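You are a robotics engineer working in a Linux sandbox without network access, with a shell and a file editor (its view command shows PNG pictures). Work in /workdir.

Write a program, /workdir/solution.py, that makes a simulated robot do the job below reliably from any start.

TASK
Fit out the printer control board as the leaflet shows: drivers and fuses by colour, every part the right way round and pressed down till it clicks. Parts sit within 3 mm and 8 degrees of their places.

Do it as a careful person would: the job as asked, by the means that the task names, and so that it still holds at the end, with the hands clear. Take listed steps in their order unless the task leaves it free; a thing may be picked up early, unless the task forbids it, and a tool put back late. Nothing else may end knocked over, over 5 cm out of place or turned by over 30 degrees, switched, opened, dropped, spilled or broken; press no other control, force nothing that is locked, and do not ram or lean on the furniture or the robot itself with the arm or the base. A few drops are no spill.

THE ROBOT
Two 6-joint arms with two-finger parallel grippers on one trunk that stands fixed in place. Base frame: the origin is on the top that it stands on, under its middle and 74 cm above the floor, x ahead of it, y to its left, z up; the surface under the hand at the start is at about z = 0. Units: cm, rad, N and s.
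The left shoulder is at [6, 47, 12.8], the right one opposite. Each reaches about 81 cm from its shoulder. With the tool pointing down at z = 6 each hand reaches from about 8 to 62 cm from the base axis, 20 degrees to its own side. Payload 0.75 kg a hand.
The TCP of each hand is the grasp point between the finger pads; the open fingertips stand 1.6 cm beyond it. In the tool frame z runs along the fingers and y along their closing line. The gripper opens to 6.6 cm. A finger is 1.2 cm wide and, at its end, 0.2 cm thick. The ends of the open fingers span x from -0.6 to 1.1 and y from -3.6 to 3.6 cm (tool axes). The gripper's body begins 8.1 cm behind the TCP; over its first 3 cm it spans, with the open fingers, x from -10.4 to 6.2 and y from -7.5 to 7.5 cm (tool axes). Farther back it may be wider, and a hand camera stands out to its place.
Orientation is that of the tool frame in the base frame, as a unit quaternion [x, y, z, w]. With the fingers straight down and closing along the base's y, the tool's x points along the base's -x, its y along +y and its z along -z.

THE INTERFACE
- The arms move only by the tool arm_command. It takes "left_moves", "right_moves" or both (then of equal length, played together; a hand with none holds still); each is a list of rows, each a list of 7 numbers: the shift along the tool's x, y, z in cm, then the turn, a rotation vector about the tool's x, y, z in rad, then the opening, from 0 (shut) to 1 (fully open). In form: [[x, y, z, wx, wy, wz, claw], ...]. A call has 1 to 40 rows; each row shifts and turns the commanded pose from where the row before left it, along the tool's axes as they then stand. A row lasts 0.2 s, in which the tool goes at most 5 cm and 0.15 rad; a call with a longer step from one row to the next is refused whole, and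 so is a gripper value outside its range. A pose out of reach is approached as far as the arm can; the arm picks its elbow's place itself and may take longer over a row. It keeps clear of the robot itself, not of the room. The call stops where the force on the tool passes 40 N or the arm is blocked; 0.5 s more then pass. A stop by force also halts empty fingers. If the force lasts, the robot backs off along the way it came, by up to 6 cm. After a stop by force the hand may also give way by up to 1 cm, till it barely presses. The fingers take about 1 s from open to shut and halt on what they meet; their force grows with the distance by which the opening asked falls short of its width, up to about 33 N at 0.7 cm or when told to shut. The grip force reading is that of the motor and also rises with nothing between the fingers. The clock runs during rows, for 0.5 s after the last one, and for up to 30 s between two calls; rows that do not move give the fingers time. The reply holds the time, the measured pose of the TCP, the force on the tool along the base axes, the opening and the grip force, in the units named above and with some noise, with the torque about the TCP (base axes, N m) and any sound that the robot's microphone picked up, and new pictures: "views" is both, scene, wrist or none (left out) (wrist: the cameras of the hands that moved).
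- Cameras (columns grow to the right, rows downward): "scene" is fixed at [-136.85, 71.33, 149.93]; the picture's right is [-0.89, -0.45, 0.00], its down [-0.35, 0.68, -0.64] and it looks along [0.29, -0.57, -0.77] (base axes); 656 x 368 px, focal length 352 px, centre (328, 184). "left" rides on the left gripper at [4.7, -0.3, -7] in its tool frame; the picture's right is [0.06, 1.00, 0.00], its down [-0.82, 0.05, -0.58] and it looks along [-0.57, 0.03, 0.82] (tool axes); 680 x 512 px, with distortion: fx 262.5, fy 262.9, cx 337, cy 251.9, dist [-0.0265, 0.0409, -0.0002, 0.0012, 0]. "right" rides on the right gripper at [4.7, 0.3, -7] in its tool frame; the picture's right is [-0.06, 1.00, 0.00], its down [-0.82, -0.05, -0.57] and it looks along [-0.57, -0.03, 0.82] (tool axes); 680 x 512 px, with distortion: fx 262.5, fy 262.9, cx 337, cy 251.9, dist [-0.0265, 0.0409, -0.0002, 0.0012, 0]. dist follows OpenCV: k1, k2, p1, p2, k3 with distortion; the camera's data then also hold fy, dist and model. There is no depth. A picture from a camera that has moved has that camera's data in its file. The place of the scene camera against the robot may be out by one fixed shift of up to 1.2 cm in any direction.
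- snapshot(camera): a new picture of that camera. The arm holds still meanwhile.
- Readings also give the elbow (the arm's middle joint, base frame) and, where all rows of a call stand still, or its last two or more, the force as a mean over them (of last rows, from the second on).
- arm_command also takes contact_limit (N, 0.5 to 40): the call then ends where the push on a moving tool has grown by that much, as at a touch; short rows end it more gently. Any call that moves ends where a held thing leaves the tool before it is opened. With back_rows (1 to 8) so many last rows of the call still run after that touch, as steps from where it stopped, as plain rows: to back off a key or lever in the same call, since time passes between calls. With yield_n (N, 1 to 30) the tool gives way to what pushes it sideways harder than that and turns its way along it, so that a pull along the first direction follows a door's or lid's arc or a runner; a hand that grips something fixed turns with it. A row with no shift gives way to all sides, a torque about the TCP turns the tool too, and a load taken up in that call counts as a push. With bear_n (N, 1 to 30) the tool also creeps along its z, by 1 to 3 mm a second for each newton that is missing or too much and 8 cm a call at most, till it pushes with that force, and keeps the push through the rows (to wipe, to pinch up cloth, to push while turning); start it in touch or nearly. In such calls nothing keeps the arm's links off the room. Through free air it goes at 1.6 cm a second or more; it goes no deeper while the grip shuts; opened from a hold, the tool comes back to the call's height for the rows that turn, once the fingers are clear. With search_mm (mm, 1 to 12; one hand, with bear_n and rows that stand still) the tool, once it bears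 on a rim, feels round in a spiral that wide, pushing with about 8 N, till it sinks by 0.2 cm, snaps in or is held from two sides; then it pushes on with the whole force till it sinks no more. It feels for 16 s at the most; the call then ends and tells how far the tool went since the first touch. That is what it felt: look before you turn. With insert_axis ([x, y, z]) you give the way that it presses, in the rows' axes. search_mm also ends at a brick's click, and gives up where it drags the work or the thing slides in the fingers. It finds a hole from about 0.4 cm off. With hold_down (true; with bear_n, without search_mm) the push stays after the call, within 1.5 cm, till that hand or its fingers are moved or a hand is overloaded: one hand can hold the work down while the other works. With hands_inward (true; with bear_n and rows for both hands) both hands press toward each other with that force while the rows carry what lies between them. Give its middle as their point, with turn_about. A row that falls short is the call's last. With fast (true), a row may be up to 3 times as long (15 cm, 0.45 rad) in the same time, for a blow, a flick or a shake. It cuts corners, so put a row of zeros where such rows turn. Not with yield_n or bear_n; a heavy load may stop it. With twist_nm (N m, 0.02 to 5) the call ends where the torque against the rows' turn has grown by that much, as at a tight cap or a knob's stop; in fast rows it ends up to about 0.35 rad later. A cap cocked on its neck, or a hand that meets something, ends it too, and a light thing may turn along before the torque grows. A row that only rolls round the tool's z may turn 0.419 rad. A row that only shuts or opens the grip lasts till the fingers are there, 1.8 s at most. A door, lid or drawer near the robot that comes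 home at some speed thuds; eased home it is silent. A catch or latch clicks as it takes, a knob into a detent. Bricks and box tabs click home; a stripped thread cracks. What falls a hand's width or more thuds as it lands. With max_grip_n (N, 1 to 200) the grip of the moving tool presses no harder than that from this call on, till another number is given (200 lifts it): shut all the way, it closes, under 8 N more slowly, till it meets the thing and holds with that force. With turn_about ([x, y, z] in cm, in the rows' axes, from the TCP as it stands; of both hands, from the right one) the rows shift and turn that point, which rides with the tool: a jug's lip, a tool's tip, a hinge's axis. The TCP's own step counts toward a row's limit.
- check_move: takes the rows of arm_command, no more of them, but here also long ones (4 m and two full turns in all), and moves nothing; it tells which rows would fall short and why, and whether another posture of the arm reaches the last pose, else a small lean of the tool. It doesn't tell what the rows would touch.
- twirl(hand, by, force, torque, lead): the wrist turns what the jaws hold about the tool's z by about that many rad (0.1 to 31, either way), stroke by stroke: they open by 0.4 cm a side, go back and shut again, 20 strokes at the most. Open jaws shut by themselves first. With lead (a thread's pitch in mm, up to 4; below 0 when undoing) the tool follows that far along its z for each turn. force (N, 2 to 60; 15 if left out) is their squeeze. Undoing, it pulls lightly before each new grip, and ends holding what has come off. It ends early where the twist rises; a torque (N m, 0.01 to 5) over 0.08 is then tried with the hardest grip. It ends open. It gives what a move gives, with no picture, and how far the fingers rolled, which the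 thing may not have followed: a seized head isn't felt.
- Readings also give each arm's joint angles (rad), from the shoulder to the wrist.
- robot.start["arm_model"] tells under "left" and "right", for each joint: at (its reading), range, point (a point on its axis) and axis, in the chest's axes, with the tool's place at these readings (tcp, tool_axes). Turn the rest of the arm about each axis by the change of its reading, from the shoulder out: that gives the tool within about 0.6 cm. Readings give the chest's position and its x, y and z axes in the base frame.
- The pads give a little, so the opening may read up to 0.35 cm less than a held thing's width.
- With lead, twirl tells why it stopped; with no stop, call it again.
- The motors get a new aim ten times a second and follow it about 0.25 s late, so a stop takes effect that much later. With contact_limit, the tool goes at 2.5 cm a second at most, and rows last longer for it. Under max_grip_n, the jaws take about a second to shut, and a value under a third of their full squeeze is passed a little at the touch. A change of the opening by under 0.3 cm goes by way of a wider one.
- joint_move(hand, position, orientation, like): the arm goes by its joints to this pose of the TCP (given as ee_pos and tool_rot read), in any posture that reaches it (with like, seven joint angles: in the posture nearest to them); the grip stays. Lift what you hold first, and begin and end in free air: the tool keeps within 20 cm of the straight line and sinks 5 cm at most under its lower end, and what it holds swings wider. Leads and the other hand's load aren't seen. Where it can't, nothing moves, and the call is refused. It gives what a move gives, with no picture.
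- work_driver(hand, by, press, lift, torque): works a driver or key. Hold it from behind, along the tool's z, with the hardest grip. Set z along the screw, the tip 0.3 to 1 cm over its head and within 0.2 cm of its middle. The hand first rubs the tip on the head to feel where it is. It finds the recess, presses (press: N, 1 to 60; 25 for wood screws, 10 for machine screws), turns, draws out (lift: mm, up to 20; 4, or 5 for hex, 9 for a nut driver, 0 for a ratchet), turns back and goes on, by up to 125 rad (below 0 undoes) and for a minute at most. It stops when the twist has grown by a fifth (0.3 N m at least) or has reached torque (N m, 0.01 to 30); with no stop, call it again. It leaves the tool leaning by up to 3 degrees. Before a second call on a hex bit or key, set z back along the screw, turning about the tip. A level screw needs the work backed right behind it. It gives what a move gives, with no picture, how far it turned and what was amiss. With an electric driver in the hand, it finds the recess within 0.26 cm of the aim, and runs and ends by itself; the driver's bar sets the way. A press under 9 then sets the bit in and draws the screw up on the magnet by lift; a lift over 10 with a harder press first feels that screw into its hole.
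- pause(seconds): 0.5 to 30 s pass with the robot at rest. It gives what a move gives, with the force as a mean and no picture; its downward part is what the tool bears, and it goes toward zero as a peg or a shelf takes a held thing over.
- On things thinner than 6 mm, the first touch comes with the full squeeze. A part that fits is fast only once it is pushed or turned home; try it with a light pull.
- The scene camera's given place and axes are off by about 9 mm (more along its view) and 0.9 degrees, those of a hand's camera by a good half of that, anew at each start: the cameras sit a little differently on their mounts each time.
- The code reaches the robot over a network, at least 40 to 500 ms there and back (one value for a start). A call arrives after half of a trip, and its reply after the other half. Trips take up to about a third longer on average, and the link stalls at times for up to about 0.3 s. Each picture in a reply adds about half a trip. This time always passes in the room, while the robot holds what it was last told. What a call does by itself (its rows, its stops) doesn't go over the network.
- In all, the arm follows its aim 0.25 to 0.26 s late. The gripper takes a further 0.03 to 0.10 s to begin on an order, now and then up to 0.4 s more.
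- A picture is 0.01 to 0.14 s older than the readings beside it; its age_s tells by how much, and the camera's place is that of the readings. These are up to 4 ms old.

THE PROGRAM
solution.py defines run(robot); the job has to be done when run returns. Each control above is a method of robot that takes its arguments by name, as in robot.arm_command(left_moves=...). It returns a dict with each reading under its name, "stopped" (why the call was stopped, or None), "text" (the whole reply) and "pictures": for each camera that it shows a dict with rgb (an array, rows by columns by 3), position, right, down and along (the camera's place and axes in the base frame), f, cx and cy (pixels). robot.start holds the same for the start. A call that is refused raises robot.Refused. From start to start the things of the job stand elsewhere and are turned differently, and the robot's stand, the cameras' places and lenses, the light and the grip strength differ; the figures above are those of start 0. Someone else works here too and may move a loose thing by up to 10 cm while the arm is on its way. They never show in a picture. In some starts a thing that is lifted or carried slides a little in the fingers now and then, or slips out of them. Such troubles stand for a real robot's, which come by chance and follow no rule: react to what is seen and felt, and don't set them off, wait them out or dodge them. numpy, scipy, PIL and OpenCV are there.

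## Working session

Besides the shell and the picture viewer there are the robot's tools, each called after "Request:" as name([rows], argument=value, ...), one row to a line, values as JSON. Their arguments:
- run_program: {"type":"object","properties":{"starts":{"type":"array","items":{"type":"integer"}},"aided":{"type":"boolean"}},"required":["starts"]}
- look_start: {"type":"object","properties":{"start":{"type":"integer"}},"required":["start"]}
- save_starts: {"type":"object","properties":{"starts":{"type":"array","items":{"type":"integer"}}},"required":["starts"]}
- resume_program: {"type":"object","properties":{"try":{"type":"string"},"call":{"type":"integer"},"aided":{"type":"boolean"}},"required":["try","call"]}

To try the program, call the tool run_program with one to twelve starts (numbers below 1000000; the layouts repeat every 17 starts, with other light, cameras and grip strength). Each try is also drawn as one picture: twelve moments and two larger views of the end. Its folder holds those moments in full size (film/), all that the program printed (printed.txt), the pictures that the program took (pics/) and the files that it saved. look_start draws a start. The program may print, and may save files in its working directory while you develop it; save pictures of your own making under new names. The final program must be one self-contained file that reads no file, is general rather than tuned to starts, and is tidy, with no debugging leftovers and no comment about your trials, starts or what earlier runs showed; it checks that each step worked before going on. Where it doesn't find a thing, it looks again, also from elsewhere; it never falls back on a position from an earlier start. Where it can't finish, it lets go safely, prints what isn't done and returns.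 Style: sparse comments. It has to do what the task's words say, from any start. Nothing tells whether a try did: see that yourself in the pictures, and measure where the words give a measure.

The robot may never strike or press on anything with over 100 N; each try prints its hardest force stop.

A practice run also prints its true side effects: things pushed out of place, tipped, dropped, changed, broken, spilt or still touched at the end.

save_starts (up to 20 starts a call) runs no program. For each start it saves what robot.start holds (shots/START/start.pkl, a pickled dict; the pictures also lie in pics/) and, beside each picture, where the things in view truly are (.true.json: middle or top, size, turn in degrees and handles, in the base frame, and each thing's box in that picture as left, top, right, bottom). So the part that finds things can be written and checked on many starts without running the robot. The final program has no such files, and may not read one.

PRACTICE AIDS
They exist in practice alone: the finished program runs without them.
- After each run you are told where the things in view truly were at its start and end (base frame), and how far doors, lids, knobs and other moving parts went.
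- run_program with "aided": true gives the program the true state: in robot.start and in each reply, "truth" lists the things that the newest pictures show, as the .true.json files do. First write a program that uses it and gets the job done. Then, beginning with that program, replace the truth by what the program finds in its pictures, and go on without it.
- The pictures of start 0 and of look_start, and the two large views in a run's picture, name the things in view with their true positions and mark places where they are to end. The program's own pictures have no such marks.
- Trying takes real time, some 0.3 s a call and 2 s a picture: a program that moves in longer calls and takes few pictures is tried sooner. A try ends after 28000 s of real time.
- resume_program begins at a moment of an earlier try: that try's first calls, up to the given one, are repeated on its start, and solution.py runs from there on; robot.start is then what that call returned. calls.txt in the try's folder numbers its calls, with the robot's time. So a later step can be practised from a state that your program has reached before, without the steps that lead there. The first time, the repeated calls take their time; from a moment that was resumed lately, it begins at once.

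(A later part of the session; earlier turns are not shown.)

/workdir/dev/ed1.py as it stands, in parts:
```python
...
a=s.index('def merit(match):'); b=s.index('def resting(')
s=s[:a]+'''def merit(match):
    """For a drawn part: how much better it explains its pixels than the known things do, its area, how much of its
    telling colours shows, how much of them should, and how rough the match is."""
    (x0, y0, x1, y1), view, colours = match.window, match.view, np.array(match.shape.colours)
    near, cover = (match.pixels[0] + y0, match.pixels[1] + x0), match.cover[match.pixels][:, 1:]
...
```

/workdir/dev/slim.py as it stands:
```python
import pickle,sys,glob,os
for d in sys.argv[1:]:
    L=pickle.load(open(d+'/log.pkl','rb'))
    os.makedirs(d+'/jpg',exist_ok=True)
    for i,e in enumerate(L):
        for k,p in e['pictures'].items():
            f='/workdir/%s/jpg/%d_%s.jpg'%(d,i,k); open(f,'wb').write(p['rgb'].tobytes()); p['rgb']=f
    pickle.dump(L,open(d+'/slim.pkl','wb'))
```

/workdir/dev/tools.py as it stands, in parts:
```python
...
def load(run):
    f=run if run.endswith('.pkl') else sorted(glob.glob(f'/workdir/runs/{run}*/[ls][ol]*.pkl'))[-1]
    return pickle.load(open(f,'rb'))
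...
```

Request:
run_program(starts=[44,45,46,47,48,49,50,51], aided=true)

```text
start 44: the program ran to its end; ended at 1543 s after 606 calls; force stops 0; side effects: none; picture: runs/030_start44/film.png
truly, at the start (base frame, cm): purple motor driver middle [36.9, 22.9, 0.6], turned -84.0 degrees; red motor driver middle [41.6, 0.2, 0.6], turned -171.0 degrees; yellow motor driver middle [33.7, 20.4, 1.2], turned 122.0 degrees; pink motor driver middle [25.5, 15.9, 1.2], turned 83.0 degrees; wide terminal plug middle [27.4, -36.0, 1.2], turned -112.0 degrees; narrow terminal plug middle [34.4, -6.4, 1.2], turned -155.0 degrees; relay middle [35.0, -14.6, 1.5], turned -122.0 degrees; heat sink middle [41.1, 6.5, 0.8], turned 100.0 degrees; heat sink middle [37.4, 10.0, 0.8], turned -158.0 degrees; heat sink middle [37.1, -22.5, 0.8], turned -123.0 degrees; driver holder middle [26.7, 16.0, 0.9], turned -90.0 degrees; fuse holder middle [25.6, -25.1, 0.7], turned -91.0 degrees; leaflet middle [57.4, -2.4, 13.3], turned -91.0 degrees; retaining cap middle [33.2, 30.5, 0.8], turned -90.0 degrees; idler gear middle [26.4, 32.5, 0.8], turned -90.0 degrees; spur gear middle [33.7, 37.5, 0.6], turned -90.0 degrees
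truly, at the end (base frame, cm): purple motor driver middle [27.1, 4.0, 2.0], turned -90.0 degrees; red motor driver middle [27.1, 0.7, 2.0], turned -90.0 degrees; yellow motor driver middle [27.1, -2.6, 2.0], turned -90.0 degrees; pink motor driver middle [27.1, -5.9, 2.0], turned -90.0 degrees; red fuse middle [19.9, -6.6, 2.4], turned -90.0 degrees; blue fuse middle [19.9, -9.1, 2.4], turned -90.0 degrees; relay middle [20.1, -11.9, 2.9], turned -90.0 degrees; radio module middle [27.3, -10.7, 2.2], turned -90.0 degrees; memory card middle [23.7, -10.4, 3.0], turned -90.0 degrees; memory stick middle [23.4, 4.2, 3.8], turned -90.0 degrees; heat sink middle [27.1, 0.7, 3.1], turned 90.0 degrees; heat sink middle [27.1, -2.6, 3.1], turned -90.0 degrees; heat sink middle [27.1, 4.0, 3.1], turned 89.0 degrees; heat sink middle [27.1, -5.9, 3.1], turned 90.0 degrees; idler gear middle [26.4, 32.5, 0.8], turned -90.0 degrees; small gear middle [25.7, 39.5, 0.8], turned -90.0 degrees
23 board [23.5 -3.8 -90.2] 6
102 TROUBLE yellow driver it did not go in
122 TROUBLE yellow driver the grip was wrong
134 TROUBLE yellow driver the grip was wrong
146 TROUBLE yellow driver the grip was wrong
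193 TROUBLE pink driver the grip was wrong
201 helper [4.0 -1.3 0.5] [0.2 0.5 -0.8] [-0.1 -0.8 -0.6]
calls 607 pics 176 real 2248 cpu 258

start 45: the program ran to its end; ended at 3303 s after 1053 calls; force stops 0; side effects: none; picture: runs/030_start45/film.png
truly, at the start (base frame, cm): purple motor driver middle [25.9, 17.2, 1.2], turned -92.0 degrees; red motor driver middle [40.2, 9.8, 0.6], turned 123.0 degrees; yellow motor driver middle [26.2, 24.6, 0.6], turned 176.0 degrees; pink motor driver middle [25.7, 12.4, 1.2], turned -92.0 degrees; wide terminal plug middle [31.0, -18.4, 0.7], turned -6.0 degrees; narrow terminal plug middle [34.7, -2.1, 1.2], turned -13.0 degrees; relay middle [37.5, -5.8, 1.5], turned 48.0 degrees; heat sink middle [42.2, -21.6, 0.8], turned -65.0 degrees; heat sink middle [35.3, -26.8, 0.8], turned -175.0 degrees; retaining cap middle [33.2, 30.5, 0.8], turned -90.0 degrees; driver holder middle [26.2, 14.8, 0.9], turned -92.0 degrees; idler gear middle [26.4, 32.5, 0.8], turned -90.0 degrees; spur gear middle [33.7, 37.5, 0.6], turned -90.0 degrees; fuse holder middle [24.3, -25.4, 0.7], turned -93.0 degrees; leaflet middle [56.4, -7.8, 13.3], turned -94.0 degrees; small gear middle [25.7, 39.5, 0.8], turned -90.0 degrees
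truly, at the end (base frame, cm): purple motor driver middle [12.5, 5.4, 0.6], turned 119.0 degrees; red motor driver middle [27.1, 0.7, 2.0], turned -90.0 degrees; yellow motor driver middle [42.4, -7.6, 0.6], turned -90.0 degrees; pink motor driver middle [27.1, -5.9, 2.0], turned -90.0 degrees; brown fuse middle [19.9, -4.1, 2.4], turned 90.0 degrees; wide terminal plug middle [19.7, 3.7, 2.6], turned -90.0 degrees; narrow terminal plug middle [19.7, -0.7, 2.6], turned -90.0 degrees; radio module middle [27.3, -10.7, 2.2], turned -90.0 degrees; memory stick middle [23.4, 4.1, 3.8], turned -90.0 degrees; heat sink middle [42.4, -7.6, 1.6], turned -90.0 degrees; heat sink middle [12.5, 5.4, 1.6], turned 119.0 degrees; heat sink middle [27.1, 0.7, 3.1], turned 90.0 degrees; heat sink middle [35.3, -26.8, 0.8], turned -175.0 degrees; driver holder middle [25.8, 15.1, 0.9], turned -92.0 degrees; fuse holder middle [24.3, -25.5, 0.7], turned -93.0 degrees; leaflet middle [56.4, -7.8, 13.3], turned -94.0 degrees
iver the grip was wrong
137 TROUBLE pink driver the grip was wrong
149 TROUBLE pink driver the grip was wrong
200 AGAIN purple driver
210 pry 4 [0.8 -0.2 -0.2] [-6.3 5.9 3.5]
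211 pry 7 [1.0 -0.4 -0.2] [-7.1 -0.1 5.6]
212 pry 10 [1.1 -0.2 0.0] [-9.4 -1.3 4.0]
213 pry 14 [1.6 -0.3 0.4] [-16.0 4.8 3.4]
214 pry 18 [6.3 0.1 1.2] [-16.8 3.3 4.0]
254 TROUBLE purple driver not found
282 TROUBLE purple driver not found
310 TROUBLE purple driver not found
363 AGAIN yellow driver
372 pry 4 [0.7 0.7 -0.2] [-9.2 -9.7 1.1]
373 pry 7 [0.9 1.0 -0.2] [-6.9 -1.0 4.0]
374 pry 10 [1.0 1.2 -0.1] [-11.5 -2.4 2.1]
375 pry 14 [1.2 1.4 -0.1] [-13.0 3.8 4.6]
376 pry 18 [4.6 1.6 0.3] [-14.9 2.9 4.7]
395 TROUBLE yellow driver the grip was wrong
430 TROUBLE yellow driver the grip was wrong
516 AGAIN pink driver
529 TROUBLE heat sink of the pink driver the grip was wrong
540 TROUBLE heat sink of the pink driver the grip was wrong
555 TROUBLE heat sink of the pink driver the grip was wrong
568 TROUBLE heat sink of the pink driver the grip was wrong
650 AGAIN yellow driver
662 pry 4 [0.9 0.7 -0.3] [-4.3 0.0 2.0]
663 pry 7 [1.0 1.3 -0.5] [-3.3 8.6 6.6]
664 pry 10 [1.1 0.8 -0.3] [-13.6 -5.5 1.0]
665 pry 14 [1.9 1.6 -0.3] [-13.9 1.0 5.1]
666 pry 18 [2.8 2.1 0.3] [-19.1 -2.7 3.2]
667 STOP stopped in row 3 (right hand): the arm was blocked; the commanded pose is now the measured [-0.2 -1.9 1.8]
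668 pry 24 [2.7 1.2 0.4] [0.5 0.9 -1.0]
712 TROUBLE yellow driver not found
967 TROUBLE card it has moved
1018 TROUBLE purple driver not found
1045 TROUBLE purple driver not found
ce(*(part for part in self.parts if part.held is not None)), opening, views)
    ~~~~~~~~~~~^^^^^^^^^^^^^^^^^^^^^^^^^^^^^^^^^^^^^^^^^^^^^^^^^^^^^^^^^^^^^^^^^^^^^^^^^^^^^^^^^^^^^^^^^^^^^^^^^^
  File "solution.py", line 1589, in travel
    if stopped := arm.follow(route(arm, joints, space, opening), opening, views):
                  ~~~~~~~~~~^^^^^^^^^^^^^^^^^^^^^^^^^^^^^^^^^^^^^^^^^^^^^^^^^^^^
  File "solution.py", line 717, in follow
    stopped = self.send(aims, opening, views)
  File "solution.py", line 701, in send
    self.read(self.robot.arm_command(**{self.side + "_moves": now}, views="none" if rows else views))
              ~~~~~~~~~~~~~~~~~~~~~~^^^^^^^^^^^^^^^^^^^^^^^^^^^^^^^^^^^^^^^^^^^^^^^^^^^^^^^^^^^^^^^^
  File "solution.py", line 2251, in call
    if t - T0 > LIMIT: raise TimeoutError("watchdog")
                       ^^^^^^^^^^^^^^^^^^^^^^^^^^^^^^
TimeoutError: watchdog

calls 1054 pics 405 real 5002 cpu 596

start 46: the program ran to its end; ended at 1742 s after 613 calls; force stops 0; side effects: none; picture: runs/030_start46/film.png
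truly, at the start (base frame, cm): purple motor driver middle [28.1, 21.0, 1.2], turned -117.0 degrees; red motor driver middle [42.5, 5.3, 0.6], turned 94.0 degrees; yellow motor driver middle [35.2, 15.0, 0.9], turned -100.0 degrees; brown fuse middle [26.4, -32.3, 0.3], turned 128.0 degrees; wide terminal plug middle [41.2, -8.5, 1.2], turned 86.0 degrees; radio module middle [24.3, -7.6, 1.5], turned -55.0 degrees; memory card middle [23.5, 23.5, 2.2], turned -117.0 degrees; heat sink middle [42.9, 10.2, 0.8], turned -88.0 degrees; heat sink middle [35.9, -3.8, 0.8], turned -98.0 degrees; heat sink middle [39.5, -14.3, 0.8], turned 75.0 degrees; heat sink middle [35.2, 4.1, 0.8], turned 156.0 degrees; driver holder middle [27.4, 18.7, 0.9], turned -117.0 degrees; retaining cap middle [33.2, 30.5, 0.8], turned -90.0 degrees; fuse holder middle [26.7, -23.3, 0.7], turned -90.0 degrees; idler gear middle [26.4, 32.5, 0.8], turned -90.0 degrees; spur gear middle [33.7, 37.5, 0.6], turned -90.0 degrees
truly, at the end (base frame, cm): purple motor driver middle [27.1, 4.0, 2.0], turned -90.0 degrees; red motor driver middle [27.1, 0.7, 2.0], turned -90.0 degrees; yellow motor driver middle [27.1, -2.6, 2.0], turned -91.0 degrees; pink motor driver middle [27.1, -5.9, 2.0], turned -90.0 degrees; red fuse middle [19.9, -6.6, 2.4], turned 90.0 degrees; blue fuse middle [19.9, -9.1, 2.4], turned -90.0 degrees; relay middle [20.1, -11.9, 2.9], turned 90.0 degrees; radio module middle [27.3, -10.7, 2.2], turned -89.0 degrees; memory card middle [23.7, -10.4, 3.0], turned -90.0 degrees; heat sink middle [27.1, 0.7, 3.1], turned -89.0 degrees; heat sink middle [27.1, 4.0, 3.1], turned 90.0 degrees; heat sink middle [27.1, -5.9, 3.1], turned 90.0 degrees; heat sink middle [27.1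, -2.6, 3.1], turned -90.0 degrees; idler gear middle [26.4, 32.5, 0.8], turned -90.0 degrees; spur gear middle [33.7, 37.5, 0.6], turned -90.0 degrees; large gear middle [19.2, 38.0, 0.8], turned -90.0 degrees
23 board [23.7 -3.9 -90.3] 7
222 AGAIN purple driver
231 pry 4 [1.1 -0.4 0.2] [-3.8 -0.2 3.5]
232 pry 7 [0.9 -0.7 0.1] [-10.2 5.0 3.3]
233 pry 10 [1.1 -0.8 0.2] [-11.7 2.2 4.2]
234 pry 14 [1.5 -1.1 0.3] [-18.2 8.9 2.6]
235 pry 18 [4.5 -1.2 0.6] [-14.9 -2.4 5.9]
calls 614 pics 176 real 2424 cpu 271

start 47: the program ran to its end; ended at 1363 s after 537 calls; force stops 1, the hardest at 41 N; side effects: none; picture: runs/030_start47/film.png
truly, at the start (base frame, cm): purple motor driver middle [32.5, 21.1, 0.6], turned 66.0 degrees; red motor driver middle [27.3, 17.4, 0.6], turned -136.0 degrees; yellow motor driver middle [45.5, 21.8, 0.6], turned 100.0 degrees; pink motor driver middle [32.2, 12.9, 0.6], turned -88.0 degrees; red fuse middle [24.6, -32.6, 0.3], turned 46.0 degrees; wide terminal plug middle [37.7, -16.1, 1.2], turned 13.0 degrees; relay middle [34.0, -35.7, 1.5], turned -109.0 degrees; radio module middle [21.4, -22.3, 1.4], turned -67.0 degrees; heat sink middle [34.0, -8.2, 0.8], turned -58.0 degrees; heat sink middle [40.4, 4.2, 0.8], turned 58.0 degrees; heat sink middle [43.4, -1.6, 0.8], turned 117.0 degrees; retaining cap middle [33.2, 30.5, 0.8], turned -90.0 degrees; fuse holder middle [26.7, -23.3, 0.7], turned -90.0 degrees; idler gear middle [26.4, 32.5, 0.8], turned -90.0 degrees; spur gear middle [33.7, 37.5, 0.6], turned -90.0 degrees; leaflet middle [56.6, -4.7, 13.3], turned -89.0 degrees
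truly, at the end (base frame, cm): purple motor driver middle [27.1, 4.0, 2.0], turned -90.0 degrees; red motor driver middle [27.1, 0.7, 2.0], turned -90.0 degrees; yellow motor driver middle [27.1, -2.6, 2.0], turned -90.0 degrees; pink motor driver middle [27.1, -5.9, 2.0], turned -90.0 degrees; red fuse middle [19.9, -6.6, 2.4], turned 90.0 degrees; blue fuse middle [19.9, -9.1, 2.4], turned -89.0 degrees; relay middle [20.1, -11.9, 3.0], turned -90.0 degrees; radio module middle [27.3, -10.7, 2.2], turned -90.0 degrees; memory card middle [23.7, -10.4, 3.0], turned -90.0 degrees; heat sink middle [27.1, -5.9, 3.1], turned -91.0 degrees; heat sink middle [27.1, 0.7, 3.1], turned 91.0 degrees; heat sink middle [27.1, 4.0, 3.1], turned 90.0 degrees; heat sink middle [27.1, -2.6, 3.1], turned -91.0 degrees; idler gear middle [26.4, 32.5, 0.8], turned -90.0 degrees; small gear middle [25.7, 39.5, 0.8], turned -90.0 degrees; spur gear middle [33.7, 37.5, 0.6], turned -90.0 degrees
23 board [24.1 -3.1 -89.0] 5
97 TROUBLE yellow driver the grip was wrong
273 helper [2.3 2.0 0.6] [0.1 -0.6 -0.8] [-0.3 0.6 -0.7]
324 STOP stopped in row 2 (right hand): the force on the tool passed its limit at 41 N (the reading [-0.8 -0.9 -0.1]
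396 TROUBLE blue fuse it has moved
calls 538 pics 162 real 1946 cpu 224

start 48: the program ran to its end; ended at 2640 s after 885 calls; force stops 1, the hardest at 40 N; side effects: none; picture: runs/030_start48/film.png
truly, at the start (base frame, cm): red motor driver middle [39.9, 9.7, 0.6], turned -22.0 degrees; yellow motor driver middle [23.4, 23.9, 1.2], turned 75.0 degrees; pink motor driver middle [21.1, 10.3, 0.6], turned -76.0 degrees; wide terminal plug middle [39.2, -3.6, 1.2], turned -141.0 degrees; narrow terminal plug middle [38.2, -24.1, 1.2], turned -1.0 degrees; radio module middle [35.4, -30.9, 0.8], turned 27.0 degrees; heat sink middle [31.0, -36.8, 0.8], turned -25.0 degrees; heat sink middle [34.7, 4.9, 0.8], turned 88.0 degrees; heat sink middle [40.4, -17.1, 0.8], turned -180.0 degrees; leaflet middle [56.1, -2.6, 13.3], turned -94.0 degrees; fuse holder middle [25.4, -21.6, 0.7], turned -89.0 degrees; driver holder middle [18.4, 18.1, 0.9], turned -60.0 degrees; retaining cap middle [33.2, 30.5, 0.8], turned -90.0 degrees; idler gear middle [26.4, 32.5, 0.8], turned -90.0 degrees; spur gear middle [33.7, 37.5, 0.6], turned -90.0 degrees; small gear middle [25.7, 39.5, 0.8], turned -90.0 degrees
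truly, at the end (base frame, cm): purple motor driver middle [27.1, 4.0, 2.0], turned -90.0 degrees; red motor driver middle [27.1, 0.7, 2.0], turned -90.0 degrees; yellow motor driver middle [34.3, 0.2, 0.6], turned -90.0 degrees; pink motor driver middle [27.1, -5.9, 2.0], turned -90.0 degrees; brown fuse middle [19.9, -4.1, 2.4], turned 90.0 degrees; red fuse middle [19.9, -6.6, 2.4], turned 90.0 degrees; blue fuse middle [19.9, -9.1, 2.4], turned -90.0 degrees; wide terminal plug middle [19.7, 3.7, 2.6], turned -90.0 degrees; narrow terminal plug middle [19.7, -0.7, 2.6], turned -90.0 degrees; relay middle [20.1, -11.9, 2.9], turned -91.0 degrees; radio module middle [27.3, -10.7, 2.2], turned -90.0 degrees; memory card middle [23.7, -10.4, 3.0], turned -90.0 degrees; memory stick middle [23.4, 4.2, 3.7], turned -90.0 degrees; heat sink middle [27.1, 0.7, 3.1], turned 90.0 degrees; heat sink middle [27.1, -5.9, 3.1], turned 90.0 degrees; heat sink middle [27.1, 4.0, 3.1], turned -91.0 degrees
23 board [23.3 -3.5 -89.3] 6
35 TROUBLE purple driver the grip was wrong
88 helper [-2.0 -2.9 0.4] [-0.1 0.7 -0.7] [-0.1 -0.5 -0.9]
301 AGAIN yellow driver
312 pry 4 [0.8 0.2 -0.3] [-1.2 2.7 4.0]
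313 pry 7 [1.1 0.4 -0.2] [-7.9 -0.3 4.7]
314 pry 10 [1.5 0.6 -0.2] [-6.8 5.2 5.2]
315 pry 14 [1.9 0.8 -0.1] [-11.6 3.4 4.7]
316 pry 18 [5.6 0.9 0.7] [-14.8 3.2 6.0]
361 TROUBLE yellow driver not found
390 TROUBLE yellow driver not found
419 TROUBLE yellow driver not found
448 AGAIN pink driver
460 pry 4 [0.3 0.1 -0.2] [-4.0 -0.6 5.0]
461 pry 7 [0.4 0.1 -0.2] [-11.3 -6.5 1.9]
462 pry 10 [0.6 0.2 -0.1] [-9.7 0.6 4.4]
463 pry 14 [1.4 -0.0 0.2] [-18.4 -8.2 4.4]
464 pry 18 [3.6 0.1 0.3] [-17.3 -1.3 5.1]
465 pry 24 [70.5 -31.3 2.7] [-4.5 -5.5 0.6]
661 STOP stopped in row 2 (right hand): the force on the tool passed its limit at 40 N (the reading [0.2 -0.6 0.9]
663 TROUBLE red fuse the grip was wrong
675 TROUBLE red fuse the grip was wrong
883 TROUBLE yellow driver not found
Not fitted: the yellow driver (not found)
calls 886 pics 324 real 4142 cpu 527

start 49: the program ran to its end; ended at 1448 s after 557 calls; force stops 0; side effects: none; picture: runs/030_start49/film.png
truly, at the start (base frame, cm): purple motor driver middle [32.3, 15.5, 1.2], turned 165.0 degrees; red motor driver middle [41.9, -2.6, 0.6], turned 46.0 degrees; yellow motor driver middle [40.4, 6.6, 0.6], turned -66.0 degrees; pink motor driver middle [20.6, 10.2, 0.6], turned -9.0 degrees; brown fuse middle [28.7, -13.4, 1.7], turned -47.0 degrees; red fuse middle [27.2, -26.3, 0.9], turned -84.0 degrees; blue fuse middle [24.0, -10.8, 1.7], turned -102.0 degrees; wide terminal plug middle [36.9, -40.7, 1.2], turned 114.0 degrees; narrow terminal plug middle [45.3, -19.3, 1.2], turned -76.0 degrees; radio module middle [40.6, -15.2, 0.8], turned 126.0 degrees; memory card middle [26.1, 18.6, 2.2], turned -90.0 degrees; memory stick middle [26.1, 13.2, 2.9], turned -90.0 degrees;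 heat sink middle [38.8, 26.0, 0.8], turned 8.0 degrees; heat sink middle [51.4, 16.0, 0.8], turned 98.0 degrees; driver holder middle [31.7, 16.0, 0.9], turned -90.0 degrees; fuse holder middle [30.1, -24.0, 0.7], turned -97.0 degrees
truly, at the end (base frame, cm): yellow motor driver middle [32.1, -2.6, 2.0], turned -90.0 degrees; pink motor driver middle [32.1, -5.9, 2.0], turned -90.0 degrees; red fuse middle [24.9, -6.6, 2.4], turned 90.0 degrees; blue fuse middle [24.9, -9.1, 2.6], turned 90.0 degrees; relay middle [25.1, -11.9, 2.9], turned 90.0 degrees; radio module middle [32.3, -10.7, 2.2], turned -90.0 degrees; memory card middle [28.7, -10.4, 3.0], turned -90.0 degrees; memory stick middle [28.4, 4.1, 3.7], turned -90.0 degrees; heat sink middle [32.1, 0.7, 3.1], turned 90.0 degrees; heat sink middle [32.1, -5.9, 3.1], turned -90.0 degrees; heat sink middle [32.1, 4.0, 3.1], turned 90.0 degrees; heat sink middle [32.1, -2.6, 3.1], turned -90.0 degrees; large gear middle [24.2, 38.0, 0.8], turned -90.0 degrees; idler gear middle [31.4, 32.5, 0.8], turned -90.0 degrees; spur gear middle [38.7, 37.5, 0.6], turned -90.0 degrees; retaining cap middle [38.2, 30.5, 0.8], turned -90.0 degrees
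23 board [28.5 -3.4 -90.4] 7
315 TROUBLE brown fuse the fingers met something
calls 558 pics 163 real 2137 cpu 278

start 50: the program ran to its end; ended at 1238 s after 484 calls; force stops 0; side effects: none; picture: runs/030_start50/film.png
truly, at the start (base frame, cm): red motor driver middle [31.7, 13.6, 1.2], turned -90.0 degrees; yellow motor driver middle [35.1, 18.0, 1.0], turned -66.0 degrees; pink motor driver middle [35.3, 4.9, 0.6], turned -135.0 degrees; blue fuse middle [21.6, -21.5, 0.6], turned 0.0 degrees; wide terminal plug middle [10.4, -7.8, 1.2], turned -89.0 degrees; narrow terminal plug middle [35.7, -25.5, 1.8], turned 29.0 degrees; relay middle [22.3, -13.9, 2.1], turned -159.0 degrees; radio module middle [41.7, -15.1, 0.8], turned -153.0 degrees; heat sink middle [35.8, -0.1, 0.8], turned -31.0 degrees; heat sink middle [40.1, -11.1, 0.8], turned 15.0 degrees; heat sink middle [34.5, -8.8, 0.8], turned -117.0 degrees; fuse holder middle [29.9, -24.1, 0.7], turned -90.0 degrees; driver holder middle [26.7, 16.0, 0.9], turned -90.0 degrees; retaining cap middle [33.2, 30.5, 0.8], turned -90.0 degrees; leaflet middle [55.5, -4.2, 13.3], turned -88.0 degrees; idler gear middle [26.4, 32.5, 0.8], turned -90.0 degrees
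truly, at the end (base frame, cm): purple motor driver middle [27.1, 4.0, 2.0], turned -90.0 degrees; red motor driver middle [27.1, 0.7, 2.0], turned -90.0 degrees; yellow motor driver middle [27.1, -2.6, 2.0], turned -90.0 degrees; pink motor driver middle [27.1, -5.9, 2.0], turned -90.0 degrees; brown fuse middle [19.8, -4.1, 2.4], turned 90.0 degrees; red fuse middle [19.9, -6.6, 2.4], turned 90.0 degrees; blue fuse middle [19.9, -9.1, 2.4], turned 90.0 degrees; relay middle [20.1, -11.9, 2.9], turned 91.0 degrees; radio module middle [27.3, -10.7, 2.2], turned -91.0 degrees; memory card middle [23.7, -10.4, 3.0], turned -90.0 degrees; heat sink middle [27.1, 4.0, 3.1], turned 90.0 degrees; heat sink middle [27.1, -2.6, 3.1], turned 91.0 degrees; heat sink middle [27.1, 0.7, 3.1], turned -90.0 degrees; heat sink middle [27.1, -5.9, 3.1], turned 90.0 degrees; idler gear middle [26.4, 32.5, 0.8], turned -90.0 degrees; spur gear middle [33.7, 37.5, 0.6], turned -90.0 degrees
23 board [23.1 -3.2 -89.8] 6
82 TROUBLE red driver the grip was wrong
calls 485 pics 151 real 1810 cpu 193

start 51: the program ran to its end; ended at 1357 s after 556 calls; force stops 0; side effects: none; picture: runs/030_start51/film.png
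truly, at the start (base frame, cm): purple motor driver middle [31.4, 22.4, 0.6], turned 54.0 degrees; red motor driver middle [42.1, -1.6, 0.6], turned -96.0 degrees; yellow motor driver middle [42.4, 23.0, 0.6], turned 6.0 degrees; pink motor driver middle [30.6, 6.0, 0.6], turned -95.0 degrees; blue fuse middle [27.0, -15.3, 1.7], turned -154.0 degrees; narrow terminal plug middle [40.2, -37.9, 1.2], turned -37.0 degrees; radio module middle [32.3, -34.1, 0.8], turned -179.0 degrees; memory card middle [26.6, 16.8, 2.2], turned -96.0 degrees; memory stick middle [26.0, 11.4, 2.9], turned -96.0 degrees; heat sink middle [42.0, 3.3, 0.8], turned 69.0 degrees; heat sink middle [32.6, -29.9, 0.8], turned 82.0 degrees; heat sink middle [43.7, -32.3, 0.8], turned 65.0 degrees; driver holder middle [31.9, 13.6, 0.9], turned -96.0 degrees; retaining cap middle [38.2, 25.5, 0.8], turned -90.0 degrees; drive yoke middle [24.7, 24.8, 1.2], turned -90.0 degrees; idler gear middle [31.4, 27.5, 0.8], turned -90.0 degrees
truly, at the end (base frame, cm): purple motor driver middle [32.1, -1.0, 2.0], turned -90.0 degrees; red motor driver middle [32.1, -4.3, 2.0], turned -90.0 degrees; yellow motor driver middle [32.1, -7.6, 2.0], turned -91.0 degrees; pink motor driver middle [32.1, -10.9, 2.0], turned -90.0 degrees; brown fuse middle [24.9, -9.1, 2.4], turned 90.0 degrees; red fuse middle [24.9, -11.6, 2.5], turned 91.0 degrees; blue fuse middle [24.9, -14.1, 2.4], turned 89.0 degrees; narrow terminal plug middle [24.7, -5.7, 2.6], turned -90.0 degrees; relay middle [25.1, -16.9, 2.9], turned -90.0 degrees; radio module middle [32.3, -15.7, 2.2], turned -90.0 degrees; memory card middle [28.7, -15.4, 3.0], turned -90.0 degrees; memory stick middle [28.4, -0.9, 3.7], turned -90.0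 degrees; heat sink middle [32.1, -4.3, 3.1], turned 90.0 degrees; heat sink middle [32.1, -10.9, 3.1], turned 89.0 degrees; heat sink middle [32.1, -1.0, 3.1], turned -90.0 degrees; heat sink middle [32.1, -7.6, 3.1], turned 90.0 degrees
23 board [29.1 -8.5 -89.9] 7
calls 557 pics 162 real 1960 cpu 243
```

```bash
cd /workdir; for d in runs/030*; do ./py dev/slim.py $d; done >/dev/null; ./py dev/summ.py 030_start45;  ./py dev/summ.py 030_start46 | head -14; ./py dev/summ.py 030_start48
```

```text
== 030_start45 L 11
  26 purpleD      E3.5 plan2.9 g2 * d0/-0 p11 OK
  48 redD         E2.9 plan3.0 g3 TROUBLE(grip was wrong) E2.9 plan3.1 g2 d2/-4 p11 p17 p23 p29 E3.4 * p11 home OK
  95 yellowD      E2.9 plan3.2 g2 d0/-2 p11 p17 p23 p29 E2.6 * home OK
 128 pinkD        E3.7 plan3.7 g2 TROUBLE(grip was wrong) E3.7 plan3.7 g3 TROUBLE(grip was wrong) E3.7 plan4.1 g1 d0/-1 * p11 OK
 174 sink purpleD E2.9 plan2.5 g2 d0/-3 * POP p11 home OK
 200 purpleD      AGAIN
 202 sink purpleD E3.3 g1
 223 purpleD      E0.0 E0.8 E-0.4 TROUBLE(driver not found) E1.2 E0.6 E-1.3 TROUBLE(driver not found) E1.1 E0.9 E-0.3 TROUBLE(driver not found)
 313 sink redD    E2.9 plan2.2 g1 d1/-2 * home OK
 339 sink yellowD E2.9 plan2.4 g1 d1/-2 * POP p11 home OK
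 363 yellowD      AGAIN
 365 sink yellowD E3.6 g0 POP
 385 yellowD      E3.0 plan3.4 g2 TROUBLE(grip was wrong) E3.2 plan3.8 g1 d1/-1 * p11 POP E3.0 plan4.0 g3 TROUBLE(grip was wrong) E2.6 plan4.6 g0 d0/-2 * p11 OK
 455 sink yellowD E2.9 plan2.3 g2 d1/-2 * home OK
 480 sink pinkD   E2.9 plan2.8 g0 POP d2/-7 E2.8 E2.8 plan2.6 g2 * POP d3/-9 OK
 516 pinkD        AGAIN
 518 sink pinkD   E2.1 g9 TROUBLE(grip was wrong) E2.5 g1 TROUBLE(grip was wrong) E2.2 E2.3 E2.9 g2 TROUBLE(grip was wrong) E2.8 g3 TROUBLE(grip was wrong) E2.7 g2 POP
 590 pinkD        E2.8 plan3.7 g2 * d0/-2 p11 OK
 613 sink pinkD   E2.7 E2.6 plan5.9 g2 d3/-9 d3/-10 POP * d2/-9
 650 yellowD      AGAIN
 652 sink yellowD E3.6 * POP g2 STOP
 677 yellowD      E0.5 E0.7 E-2.3 E-0.4 TROUBLE(driver not found) E1.5 E1.6 E1.8 E0.4 E-1.1 stage7.2 g1
 736 radio        E2.4 plan3.6 g2 d2/-3 p11 * p17 OK
 760 brown fuse   E2.9 plan2.1 g0 d0/-3 p11 * p17 OK
 783 red fuse     E2.9 stage4.1 g1 E2.9 plan6.5 g1 d1/-4 p11 * p17 E3.1 OK
 828 blue fuse    E2.9 plan6.3 g2 d1/-4 p11 * p17 OK
 849 wide plug    E2.7 stage5.0 g5 E2.8 plan2.3 g3 d2/-4 p11 p17 * p23 OK
 894 narrow plug  E2.7 plan2.6 g2 d1/-6 p11 * p17 E2.8 OK
 920 relay        E2.9 plan2.2 g1 d0/-4 p11 p17 * p23 OK
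 942 stick        E3.7 plan2.1 g1 d1/-9 p11 * p17 OK
 964 card         E3.2 plan2.9 TROUBLE(it has moved) E3.3 plan3.0 g1 d1/-9 p11 * p17 OK
 994 purpleD      E0.3 E1.4 E0.4 TROUBLE(driver not found) E0.4 E0.0 TROUBLE(driver not found) E1.2 E1.2 E1.2 E0.2
final sink2 z3.3 T14; sink-2 z3.2 T6;
== 030_start46 L 12
  25 radio        E2.7 slide4.1 g1
  81 purpleD      E3.6 plan2.9 g1 d0/-2 * p11 OK
 100 redD         E2.9 plan3.4 g0 * d0/-0 p11 OK
 119 yellowD      E2.9 plan3.8 g1 d0/-2 * p11 OK
 139 pinkD        E2.9 stage6.7 g2 E2.4 plan7.3 g2 d1/-4 p11 p17 p23 p29 E3.3 * p11 home OK
 190 sink purpleD E2.9 plan2.5 g2 d2/-5 d1/-4 * POP p11 home E3.5 OK
 222 purpleD      AGAIN
 224 sink purpleD E3.4 g1 POP
 244 purpleD      E3.3 plan3.1 g1 d1/-2 * p11 OK
 263 sink purpleD E2.9 plan2.2 g1 d0/-3 * home OK
 286 sink redD    E2.9 plan2.4 g1 d1/-2 * home OK
 312 sink yellowD E2.9 plan2.5 g0 d1/-2 E3.7 p11 * p17 home OK
 343 sink pinkD   E2.9 plan2.2 g3 d1/-3 * home OK
== 030_start48 L 14
  26 purpleD      E3.6 plan3.0 g3 TROUBLE(grip was wrong) E3.7 plan3.0 g1 * d0/-0 p11 OK
  58 redD         E2.9 plan3.0 g1 d0/-1 * p11 OK
  80 yellowD      E2.9 g1 E2.9 plan3.3 g0 d0/-2 * p11 E2.7 OK
 141 pinkD        E2.9 stage8.6 g1 E2.3 plan7.1 g2 d1/-2 p11 p17 p23 p29 E3.0 * p11 home E2.7 OK
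 197 sink purpleD E2.9 plan2.4 g2 d0/-3 p11 p17 p23 p29 home E3.6 plan2.1 g1 d0/-3 * home OK
 252 sink redD    E2.9 plan2.3 g0 d1/-1 * home OK
 275 sink yellowD E2.6 plan2.2 g2 d0/-3 * POP p11 home OK
 301 yellowD      AGAIN
 303 sink yellowD E3.7 g1
 325 yellowD      E0.0 E0.5 E0.5 E-1.5 E0.0 TROUBLE(driver not found) E0.2 E-1.1 E-1.0 TROUBLE(driver not found) E0.2 E-0.1 E-1.1 TROUBLE(driver not found)
 423 sink pinkD   E2.9 plan2.7 g2 d0/-3 * POP p11 home OK
 448 pinkD        AGAIN
 450 sink pinkD   E3.7 g0 POP
 474 pinkD        E0.5 E2.9 stage8.3 g0 E2.6 plan6.6 g1 d1/-1 p11 p17 p23 p29 E3.0 * p11 home E3.0 OK
 536 sink pinkD   E2.9 stage2.4 g2 E2.8 plan4.9 g1 d0/-2 p11 p17 p23 p29 home E3.7 plan2.1 * g1 POP d1/-3 * home OK
 606 radio        E2.9 plan3.5 g1 d1/-0 p11 * p17 OK
 627 brown fuse   E2.9 plan7.5 g1 d2/-3 p11 * p17 E3.1 OK
 653 red fuse     E2.9 plan6.4 STOP g3 TROUBLE(grip was wrong) E2.9 plan6.7 g4 TROUBLE(grip was wrong) E2.9 plan7.4 g3 d1/-3 p11 * p17 OK
 701 blue fuse    E2.9 plan6.3 g1 d1/-5 * p11 E2.8 OK
 723 wide plug    E2.7 plan2.3 g0 d1/-4 p11 p17 * p23 E2.7 OK
 751 narrow plug  E2.6 plan2.1 g1 d1/-5 p11 * p17 OK
 775 relay        E2.9 E2.9 stage3.1 g0 E2.9 plan5.2 g0 d0/-6 p11 * p17 OK
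 813 stick        E3.7 plan2.1 g0 d0/-7 p11 p17 * p23 OK
 836 card         E3.0 plan3.0 g1 d2/-10 p11 * p17 OK
 858 yellowD      E0.4 E0.5 TROUBLE(driver not found)
final radio module z2.2 T3; sink-2 z3.3 T12; sink-5 z3.2 T90;
```

```bash
cd /workdir; cat dev/pair.py; cat dev/replay.py | head -60; ./py dev/summ.py 030 | grep -E "^==|sink "
```

```text
from replay import *
import sys
for spec in sys.argv[1:]:
    f,a,b,col=spec.split(':'); a=int(a); b=int(b); print('==',spec)
    L=load('/workdir/runs/%s/slim.pkl'%f); last=None; out=[]
    for i in range(a,min(b,len(L))):
        e=L[i]; T=e.get('truth') or []
        d=[t for t in T if t['name'].startswith(col+' motor')]
        s=''
        if d:
            d=d[0]; k=min([t for t in T if 'sink' in t['name']],key=lambda t:norm(np.subtract(t['centre'],d['centre'])),default=None)
            s='%.1f/%s'%(d['centre'][2],'%.1f'%k['centre'][2] if k and norm(np.subtract(k['centre'],d['centre'])[:2])<2 else '-')+('' if abs(d['yaw']+90)<8 else 'y%d'%d['yaw'])
        if e.get('heard'): out.append('%d[%s]'%(i,e['heard']))
        if s and s!=last: out.append('%d:%s'%(i,s)); last=s
    print(' '.join(out))
from calib import *
from d_arm import *
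class Fake:
    def __init__(s,start): s.start=start
def dec(e): return dict(e,pictures={k:dict(p,rgb=img(e,k)) for k,p in e['pictures'].items()})
def arm_views(L,side,tags=('survey',)):
    es=[dec(e) for e in L if e['side']==side and e['tag'] in tags]
    a=Arm(Fake(es[0]),side); vs=[]
    for e in es: a.read(e); v=a.view(); v.e=e; vs.append(v)
    a.learn_camera(vs); return a,vs
def notes(e,tag): return [d for t,d in e.get('notes',[]) if t==tag]
class Run:
    def __init__(s,f):
        s.L=L=load(f); s.arms={k:Arm(Fake(L[0]),k) for k in('left','right')}
        c=[d for e in L for d in notes(e,'calib')][-1]; s.place=c['place']; s.B=on_table(*s.place)
        for k,a in s.arms.items(): a.__dict__.update(c['arms'][k])
    def view(s,i):
        e=dec(s.L[i]); a=s.arms[[k for k in e['pictures'] if k!='scene'][0]]; a.read(e); v=a.view(); v.cam=a.camera(v.joints); v.e=e; v.i=i; return v
    def tagged(s,tag): return [(i,d) for i,e in enumerate(s.L) for d in notes(e,tag)]
def crop(v,p,r=48,size=190,gam=.75):
    x,y=v.project(carry(inv(v.cam),np.array(p,float))).astype(int)
    return cv2.resize(np.clip(255*(v.patch(v.rgb,x-r,y-r,x+r,y+r)/215)**gam,0,255).astype(np.uint8),(size,size),interpolation=cv2.INTER_CUBIC)
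def fitpic(v,shape,T,r=55,scale=2,gain=1.3,more=()):
    x,y=v.project(carry(T,shape.middle)); x=np.clip(x,r,680-r); y=np.clip(y,r,512-r)
    im=np.clip(v.patch(v.rgb,int(x-r),int(y-r),int(x+r),int(y+r))*gain,0,255).astype(np.uint8); im=cv2.resize(im,None,fx=scale,fy=scale,interpolation=cv2.INTER_CUBIC)
    win=(int(x-r),int(y-r),int(x-r)+2*r,int(y-r)+2*r); im=im[:2*r*scale,:2*r*scale]
    for s,t in [(shape,T),*more]:
        g=s.group[s.draw(v,t,win,scale)][:im.shape[0],:im.shape[1]]; e=(g!=np.roll(g,1,0))|(g!=np.roll(g,1,1)); im[e]=(im[e]*.4+np.array([255,0,255])*.6).astype(np.uint8)
    return im
NAMES={'motor driver':'driver','wide terminal plug':'wide plug','narrow terminal plug':'narrow plug','radio module':'radio','memory stick':'stick','memory card':'card'}
def kind_of(name):
    for a,b in NAMES.items(): name=name.replace(a,b)
    return KINDS.get(name)
def survey(n):
    L=load(glob.glob('/workdir/data/00[56]_start%d.pkl'%n)[0]); c=load('/workdir/data/survey_calib.pkl')[n]; vs=[]; arms=[]
    for side in('left','right'):
        es=[dec(e) for e in L if e['side']==side and e['tag']=='survey']; a=Arm(Fake(es[0]),side); a.__dict__.update(c['arms'][side]); arms.append(a)
        for e in es: a.read(e); v=a.view(); v.cam=v.camera; vs.append(v)
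    return arms,vs,c['place'],load('/workdir/data/layouts.pkl')[n%17]
def show(v,kind,T,more=(),size=260):
    c=inv(v.camera); p=carry(c@T,kind.shape.middle); r=int(v.focal[0]*(norm(kind.shape.size)/2+0.9)/p[2]); s=max(1,round(size/2/r))
    a=fitpic(v,kind.shape,c@T,r,s,1.25,[(sh,c@t) for sh,t in more]); x,y=v.project(p); x=np.clip(x,r,680-r); y=np.clip(y,r,512-r)
    b=np.clip(v.patch(v.rgb,int(x-r),int(y-r),int(x+r),int(y+r))*1.25,0,255).astype(np.uint8)
    return [cv2.resize(z,(size,size),interpolation=cv2.INTER_CUBIC) for z in(b,a)]
def truth_at(L,i,kind,p):
    for e in L[i::-1][:40]:
        c=[t for t in e.get('truth') or [] if kind_of(t['name']) is kind]
        if c: return min(c,key=lambda t:norm(t['centre']-p))
def final_truth(L):
    last={}
    for e in L:
        for t in e.get('truth') or []:
            if kind_of(t['name']) and t['name']!='heat sink': last[kind_of(t['name']).name]=t
    return last
def true_board(R):
    P=[(SOCKETS[k].middle[:2],np.array(t['centre'][:2])) for k,t in final_truth(R.L).items() if norm(carry(R.B,SOCKETS[k].middle)[:2]-t['centre'][:2])<0.8 and t['tilt']<3]
    a,b=map(np.array,zip(*P))
    return on_table(*least_squares(lambda x:(carry(on_table(*x),np.c_[a,0*a[:,0]])[:,:2]-b).ravel(),R.place,loss='soft_l1',f_scale=0.05).x)
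def space_at(R,i):
    d=[d for t in('exam','pre') for d in notes(R.L[i],t)][-1]; return d
== 030_start44 L 10
 245 sink purpleD E2.9 plan2.4 g3 d0/-3 * p11 home OK
 274 sink redD    E2.9 plan2.5 g1 d1/-2 * p11 home OK
 300 sink yellowD E2.9 plan2.5 g2 d0/-2 * home OK
 326 sink pinkD   E2.9 plan2.3 g1 d1/-4 * p11 home OK
== 030_start45 L 11
 174 sink purpleD E2.9 plan2.5 g2 d0/-3 * POP p11 home OK
 202 sink purpleD E3.3 g1
 313 sink redD    E2.9 plan2.2 g1 d1/-2 * home OK
 339 sink yellowD E2.9 plan2.4 g1 d1/-2 * POP p11 home OK
 365 sink yellowD E3.6 g0 POP
 455 sink yellowD E2.9 plan2.3 g2 d1/-2 * home OK
 480 sink pinkD   E2.9 plan2.8 g0 POP d2/-7 E2.8 E2.8 plan2.6 g2 * POP d3/-9 OK
 518 sink pinkD   E2.1 g9 TROUBLE(grip was wrong) E2.5 g1 TROUBLE(grip was wrong) E2.2 E2.3 E2.9 g2 TROUBLE(grip was wrong) E2.8 g3 TROUBLE(grip was wrong) E2.7 g2 POP
 613 sink pinkD   E2.7 E2.6 plan5.9 g2 d3/-9 d3/-10 POP * d2/-9
 652 sink yellowD E3.6 * POP g2 STOP
== 030_start46 L 12
 190 sink purpleD E2.9 plan2.5 g2 d2/-5 d1/-4 * POP p11 home E3.5 OK
 224 sink purpleD E3.4 g1 POP
 263 sink purpleD E2.9 plan2.2 g1 d0/-3 * home OK
 286 sink redD    E2.9 plan2.4 g1 d1/-2 * home OK
 312 sink yellowD E2.9 plan2.5 g0 d1/-2 E3.7 p11 * p17 home OK
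 343 sink pinkD   E2.9 plan2.2 g3 d1/-3 * home OK
== 030_start47 L 13
 159 sink purpleD E2.9 plan3.0 g3 d1/-2 * home OK
 187 sink redD    E2.9 plan2.4 g3 d0/-2 * home OK
 214 sink yellowD E2.9 plan2.3 g3 d1/-4 * home OK
 240 sink pinkD   E2.9 plan2.2 g1 d1/-4 * home OK
== 030_start48 L 14
 197 sink purpleD E2.9 plan2.4 g2 d0/-3 p11 p17 p23 p29 home E3.6 plan2.1 g1 d0/-3 * home OK
 252 sink redD    E2.9 plan2.3 g0 d1/-1 * home OK
 275 sink yellowD E2.6 plan2.2 g2 d0/-3 * POP p11 home OK
 303 sink yellowD E3.7 g1
 423 sink pinkD   E2.9 plan2.7 g2 d0/-3 * POP p11 home OK
 450 sink pinkD   E3.7 g0 POP
 536 sink pinkD   E2.9 stage2.4 g2 E2.8 plan4.9 g1 d0/-2 p11 p17 p23 p29 home E3.7 plan2.1 * g1 POP d1/-3 * home OK
== 030_start49 L 15
 171 sink purpleD E2.9 plan2.6 g1 d0/-3 * home OK
 195 sink redD    E2.9 plan2.4 g2 d2/-5 d1/-3 * home E3.7 OK
 228 sink yellowD E2.9 plan2.3 g1 d1/-2 * home E3.7 OK
 256 sink pinkD   E2.9 plan3.2 g2 d0/-3 * home OK
== 030_start50 L 16
 147 sink purpleD E2.9 plan2.4 g0 d0/-3 * p11 home OK
 173 sink redD    E2.9 plan2.3 g1 d1/-3 E3.7 * home OK
 197 sink yellowD E2.9 plan2.3 g3 d1/-3 * home OK
 224 sink pinkD   E2.9 plan2.2 g2 d1/-4 * home OK
== 030_start51 L 0
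 180 sink purpleD E2.9 plan2.2 g2 d1/-2 * home OK
 203 sink redD    E2.9 plan3.1 g1 d1/-4 p11 p17 p23 home E2.1 E3.7 plan2.4 g1 d1/-2 * home OK
 261 sink yellowD E2.9 plan2.2 g1 d0/-2 * home OK
 286 sink pinkD   E2.9 plan3.1 g1 d0/-4 * home OK
```

```bash
cd /workdir; cat > tmp/q1.py <<'E'
import pickle,sys,numpy as np
np.set_printoptions(precision=2,suppress=True,linewidth=200)
L=pickle.load(open('/workdir/runs/030_start45/slim.pkl','rb'))
for i in range(186,201):
    e=L[i]; a=e['args']; side='left' if 'left_moves' in a or a.get('hand')=='left' else 'right'
    print(i,e['call'],side,len(a.get(side+'_moves',[])),e.get('time_s'),np.array(e[side+'_ee_pos']),np.array(e[side+'_force']),e[side+'_width'],e.get('heard'))
print(L[198]['text']); print(L[197]['text'])
E
./py tmp/q1.py; sed -n '/^17[4-9]\|^1[89][0-9]\|^20[0-3]/p' runs/030_start45/out.txt | cut -c1-200
```

```text
186 arm_command right 6 538.2 [27.74  3.18  5.55] [1.1 3.6 5.1] 1.87 None
187 arm_command right 7 541.3 [27.84  3.01  5.12] [-0.7 -2.1  2.2] 1.87 None
188 arm_command right 7 543.6 [27.94  3.09  4.93] [-2.7 -5.4  0.9] 1.87 None
189 arm_command right 7 546.0 [27.8   3.13  4.79] [-2.5 -7.9  0.1] 1.87 None
190 arm_command right 7 548.3 [27.89  3.23  4.75] [-2.5 -7.5  1.4] 1.87 None
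191 arm_command right 8 550.8 [27.85  3.17  4.62] [3.2 7.6 3.3] 1.87 None
192 arm_command right 1 553.0 [27.9   3.16  4.62] [-0.7 -2.8 -0.9] 2.98 None
193 arm_command right 6 555.2 [27.9   3.24  7.34] [ 0.5  1.  -6.9] 2.98 None
194 arm_command right 5 558.0 [27.62  3.19  7.47] [ -6.6 -15.5  -1.3] 0.01 None
195 joint_move right 0 559.2 [27.66  3.12  7.49] [-3.  -8.  -3.3] 0.01 None
196 arm_command right 5 561.1 [27.83  3.16  6.55] [ -5.1 -12.   -0.6] 0.01 None
197 arm_command right 5 563.0 [27.85  3.08  6.11] [-1.1 -2.1  1.8] 0.01 None
198 arm_command right 5 565.0 [27.76  3.27  5.74] [1.8 4.4 3.8] 0.01 None
199 arm_command right 4 566.8 [27.62  3.25  5.64] [ -5.8 -11.5   8. ] 0.01 snap, pop
200 arm_command right 6 568.9 [27.59  3.12  8.  ] [ 0.4  1.  -6.6] 0.01 None
time_s: 565.0
left_ee_pos: [26.88, 35.48, 21.37]
left_tool_rot: [0.512, 0.859, -0.003, 0.007]
left_force: [0.8, -0.3, 0.7]
left_ft_torque: [-0.03, -0.01, 0.0]
left_width: 6.58
left_gripper_force: 0.1
left_joint angles: [0.497, -0.407, 0.0, 2.023, 0.007, 1.511, -0.578]
left_elbow: [0.51, 50.08, 42.77]
right_ee_pos: [27.76, 3.27, 5.74]
right_tool_rot: [0.008, 0.999, -0.024, 0.027]
right_force: [1.8, 4.4, 3.8]
right_ft_torque: [-0.26, 0.18, -0.06]
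right_width: 0.01
right_gripper_force: 18.3
right_joint angles: [1.187, 0.792, 0.0, 0.913, -0.068, 1.464, 1.21]
right_elbow: [15.53, -23.26, 29.53]
right joints allow a turn about the tool's z of: [1.745, -4.189]
chest position: [0.01, -0.0, 12.81]
chest axes: [[1.0, 0.0, 0.0], [0.0, 1.0, 0.0], [0.0, 0.0, 1.0]]
time_s: 563.0
left_ee_pos: [26.88, 35.48, 21.37]
left_tool_rot: [0.512, 0.859, -0.003, 0.007]
left_force: [1.4, -0.4, 0.4]
left_ft_torque: [-0.02, -0.01, 0.0]
left_width: 6.58
left_gripper_force: 0.0
left_joint angles: [0.497, -0.407, 0.0, 2.023, 0.007, 1.511, -0.578]
left_elbow: [0.51, 50.08, 42.77]
right_ee_pos: [27.85, 3.08, 6.11]
right_tool_rot: [0.009, 0.999, -0.028, 0.028]
right_force: [-1.1, -2.1, 1.8]
right_ft_torque: [-0.04, -0.09, 0.02]
right_width: 0.01
right_gripper_force: 18.6
right_joint angles: [1.185, 0.789, 0.0, 0.906, -0.072, 1.48, 1.211]
right_elbow: [15.22, -23.53, 29.74]
right joints allow a turn about the tool's z of: [1.745, -4.189]
chest position: [0.01, -0.0, 12.81]
chest axes: [[1.0, 0.0, 0.0], [0.0, 1.0, 0.0], [0.0, 0.0, 1.0]]
174 exam sink purple driver fit 2.19 a 0.99 d [-0.1 -0.7 0.8] 6 lead 1.85 B 2.99 at [42.7 -21.2 0.8] t0 err [5.3 4.0 -0.2] T0 y-179
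174 plan sink purple driver right 2.51 tip [0.0 -0.4 4.7] dir [0.0 -0.1 -1.0] w 1.91 3.01
177 pre sink purple driver fit 1.90 a 0.97 d [0.5 0.1 -0.0] 0 err [5.8 4.1 -0.2] T0 y-179
182 grip sink purple driver miss 0.11 width -0.04 off [-0.7 0.4 -2.0]
183 held sink purple driver fit 1.74 a 0.96 d [-0.6 -0.4 0.1] 0 err [5.2 3.8 -0.9] T0 y-179
186 held sink purple driver fit 0.90 a 0.90 d [0.1 -0.0 0.2] 0 err [1.9 1.8 1.1] T1 y-179
186 hover sink purple driver board [0.1 0.4 1.4]
187 poise sink purple driver miss [-0.2 1.6 -4.7 0.2]
188 poise sink purple driver miss [-1.2 0.8 -2.9 -0.1]
189 poise sink purple driver miss [0.4 0.5 -1.4 0.2]
190 poise sink purple driver miss [-0.5 -0.6 -1.1 -0.0]
191 down sink purple driver miss [-0.1 0.0 -2.8 0.0]
193 check sink purple driver fit 1.34 a 0.97 d [0.6 -0.2 -0.4] 5 err [2.4 2.5 1.6] T0 y2
199 heard snap
199 heard pop
199 press 11 1.02 [1.5 0.2] [-5.8 -11.5 8.0] False
199 home sink purple driver click False off [-2.0 0.8 -2.4]
200 check sink purple driver fit 1.21 a 0.96 d [0.9 -0.7 0.1] 2 err [2.5 2.2 2.4] T0 y1
200 done sink purple driver
200 AGAIN purple driver
202 exam sink purple driver fit 1.09 a 0.98 d [1.0 -0.3 1.5] 1 lead 1.36 B 3.37 at [27.4 4.2 3.2] t1 err [2.8 2.0 1.1] T0 y1
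```

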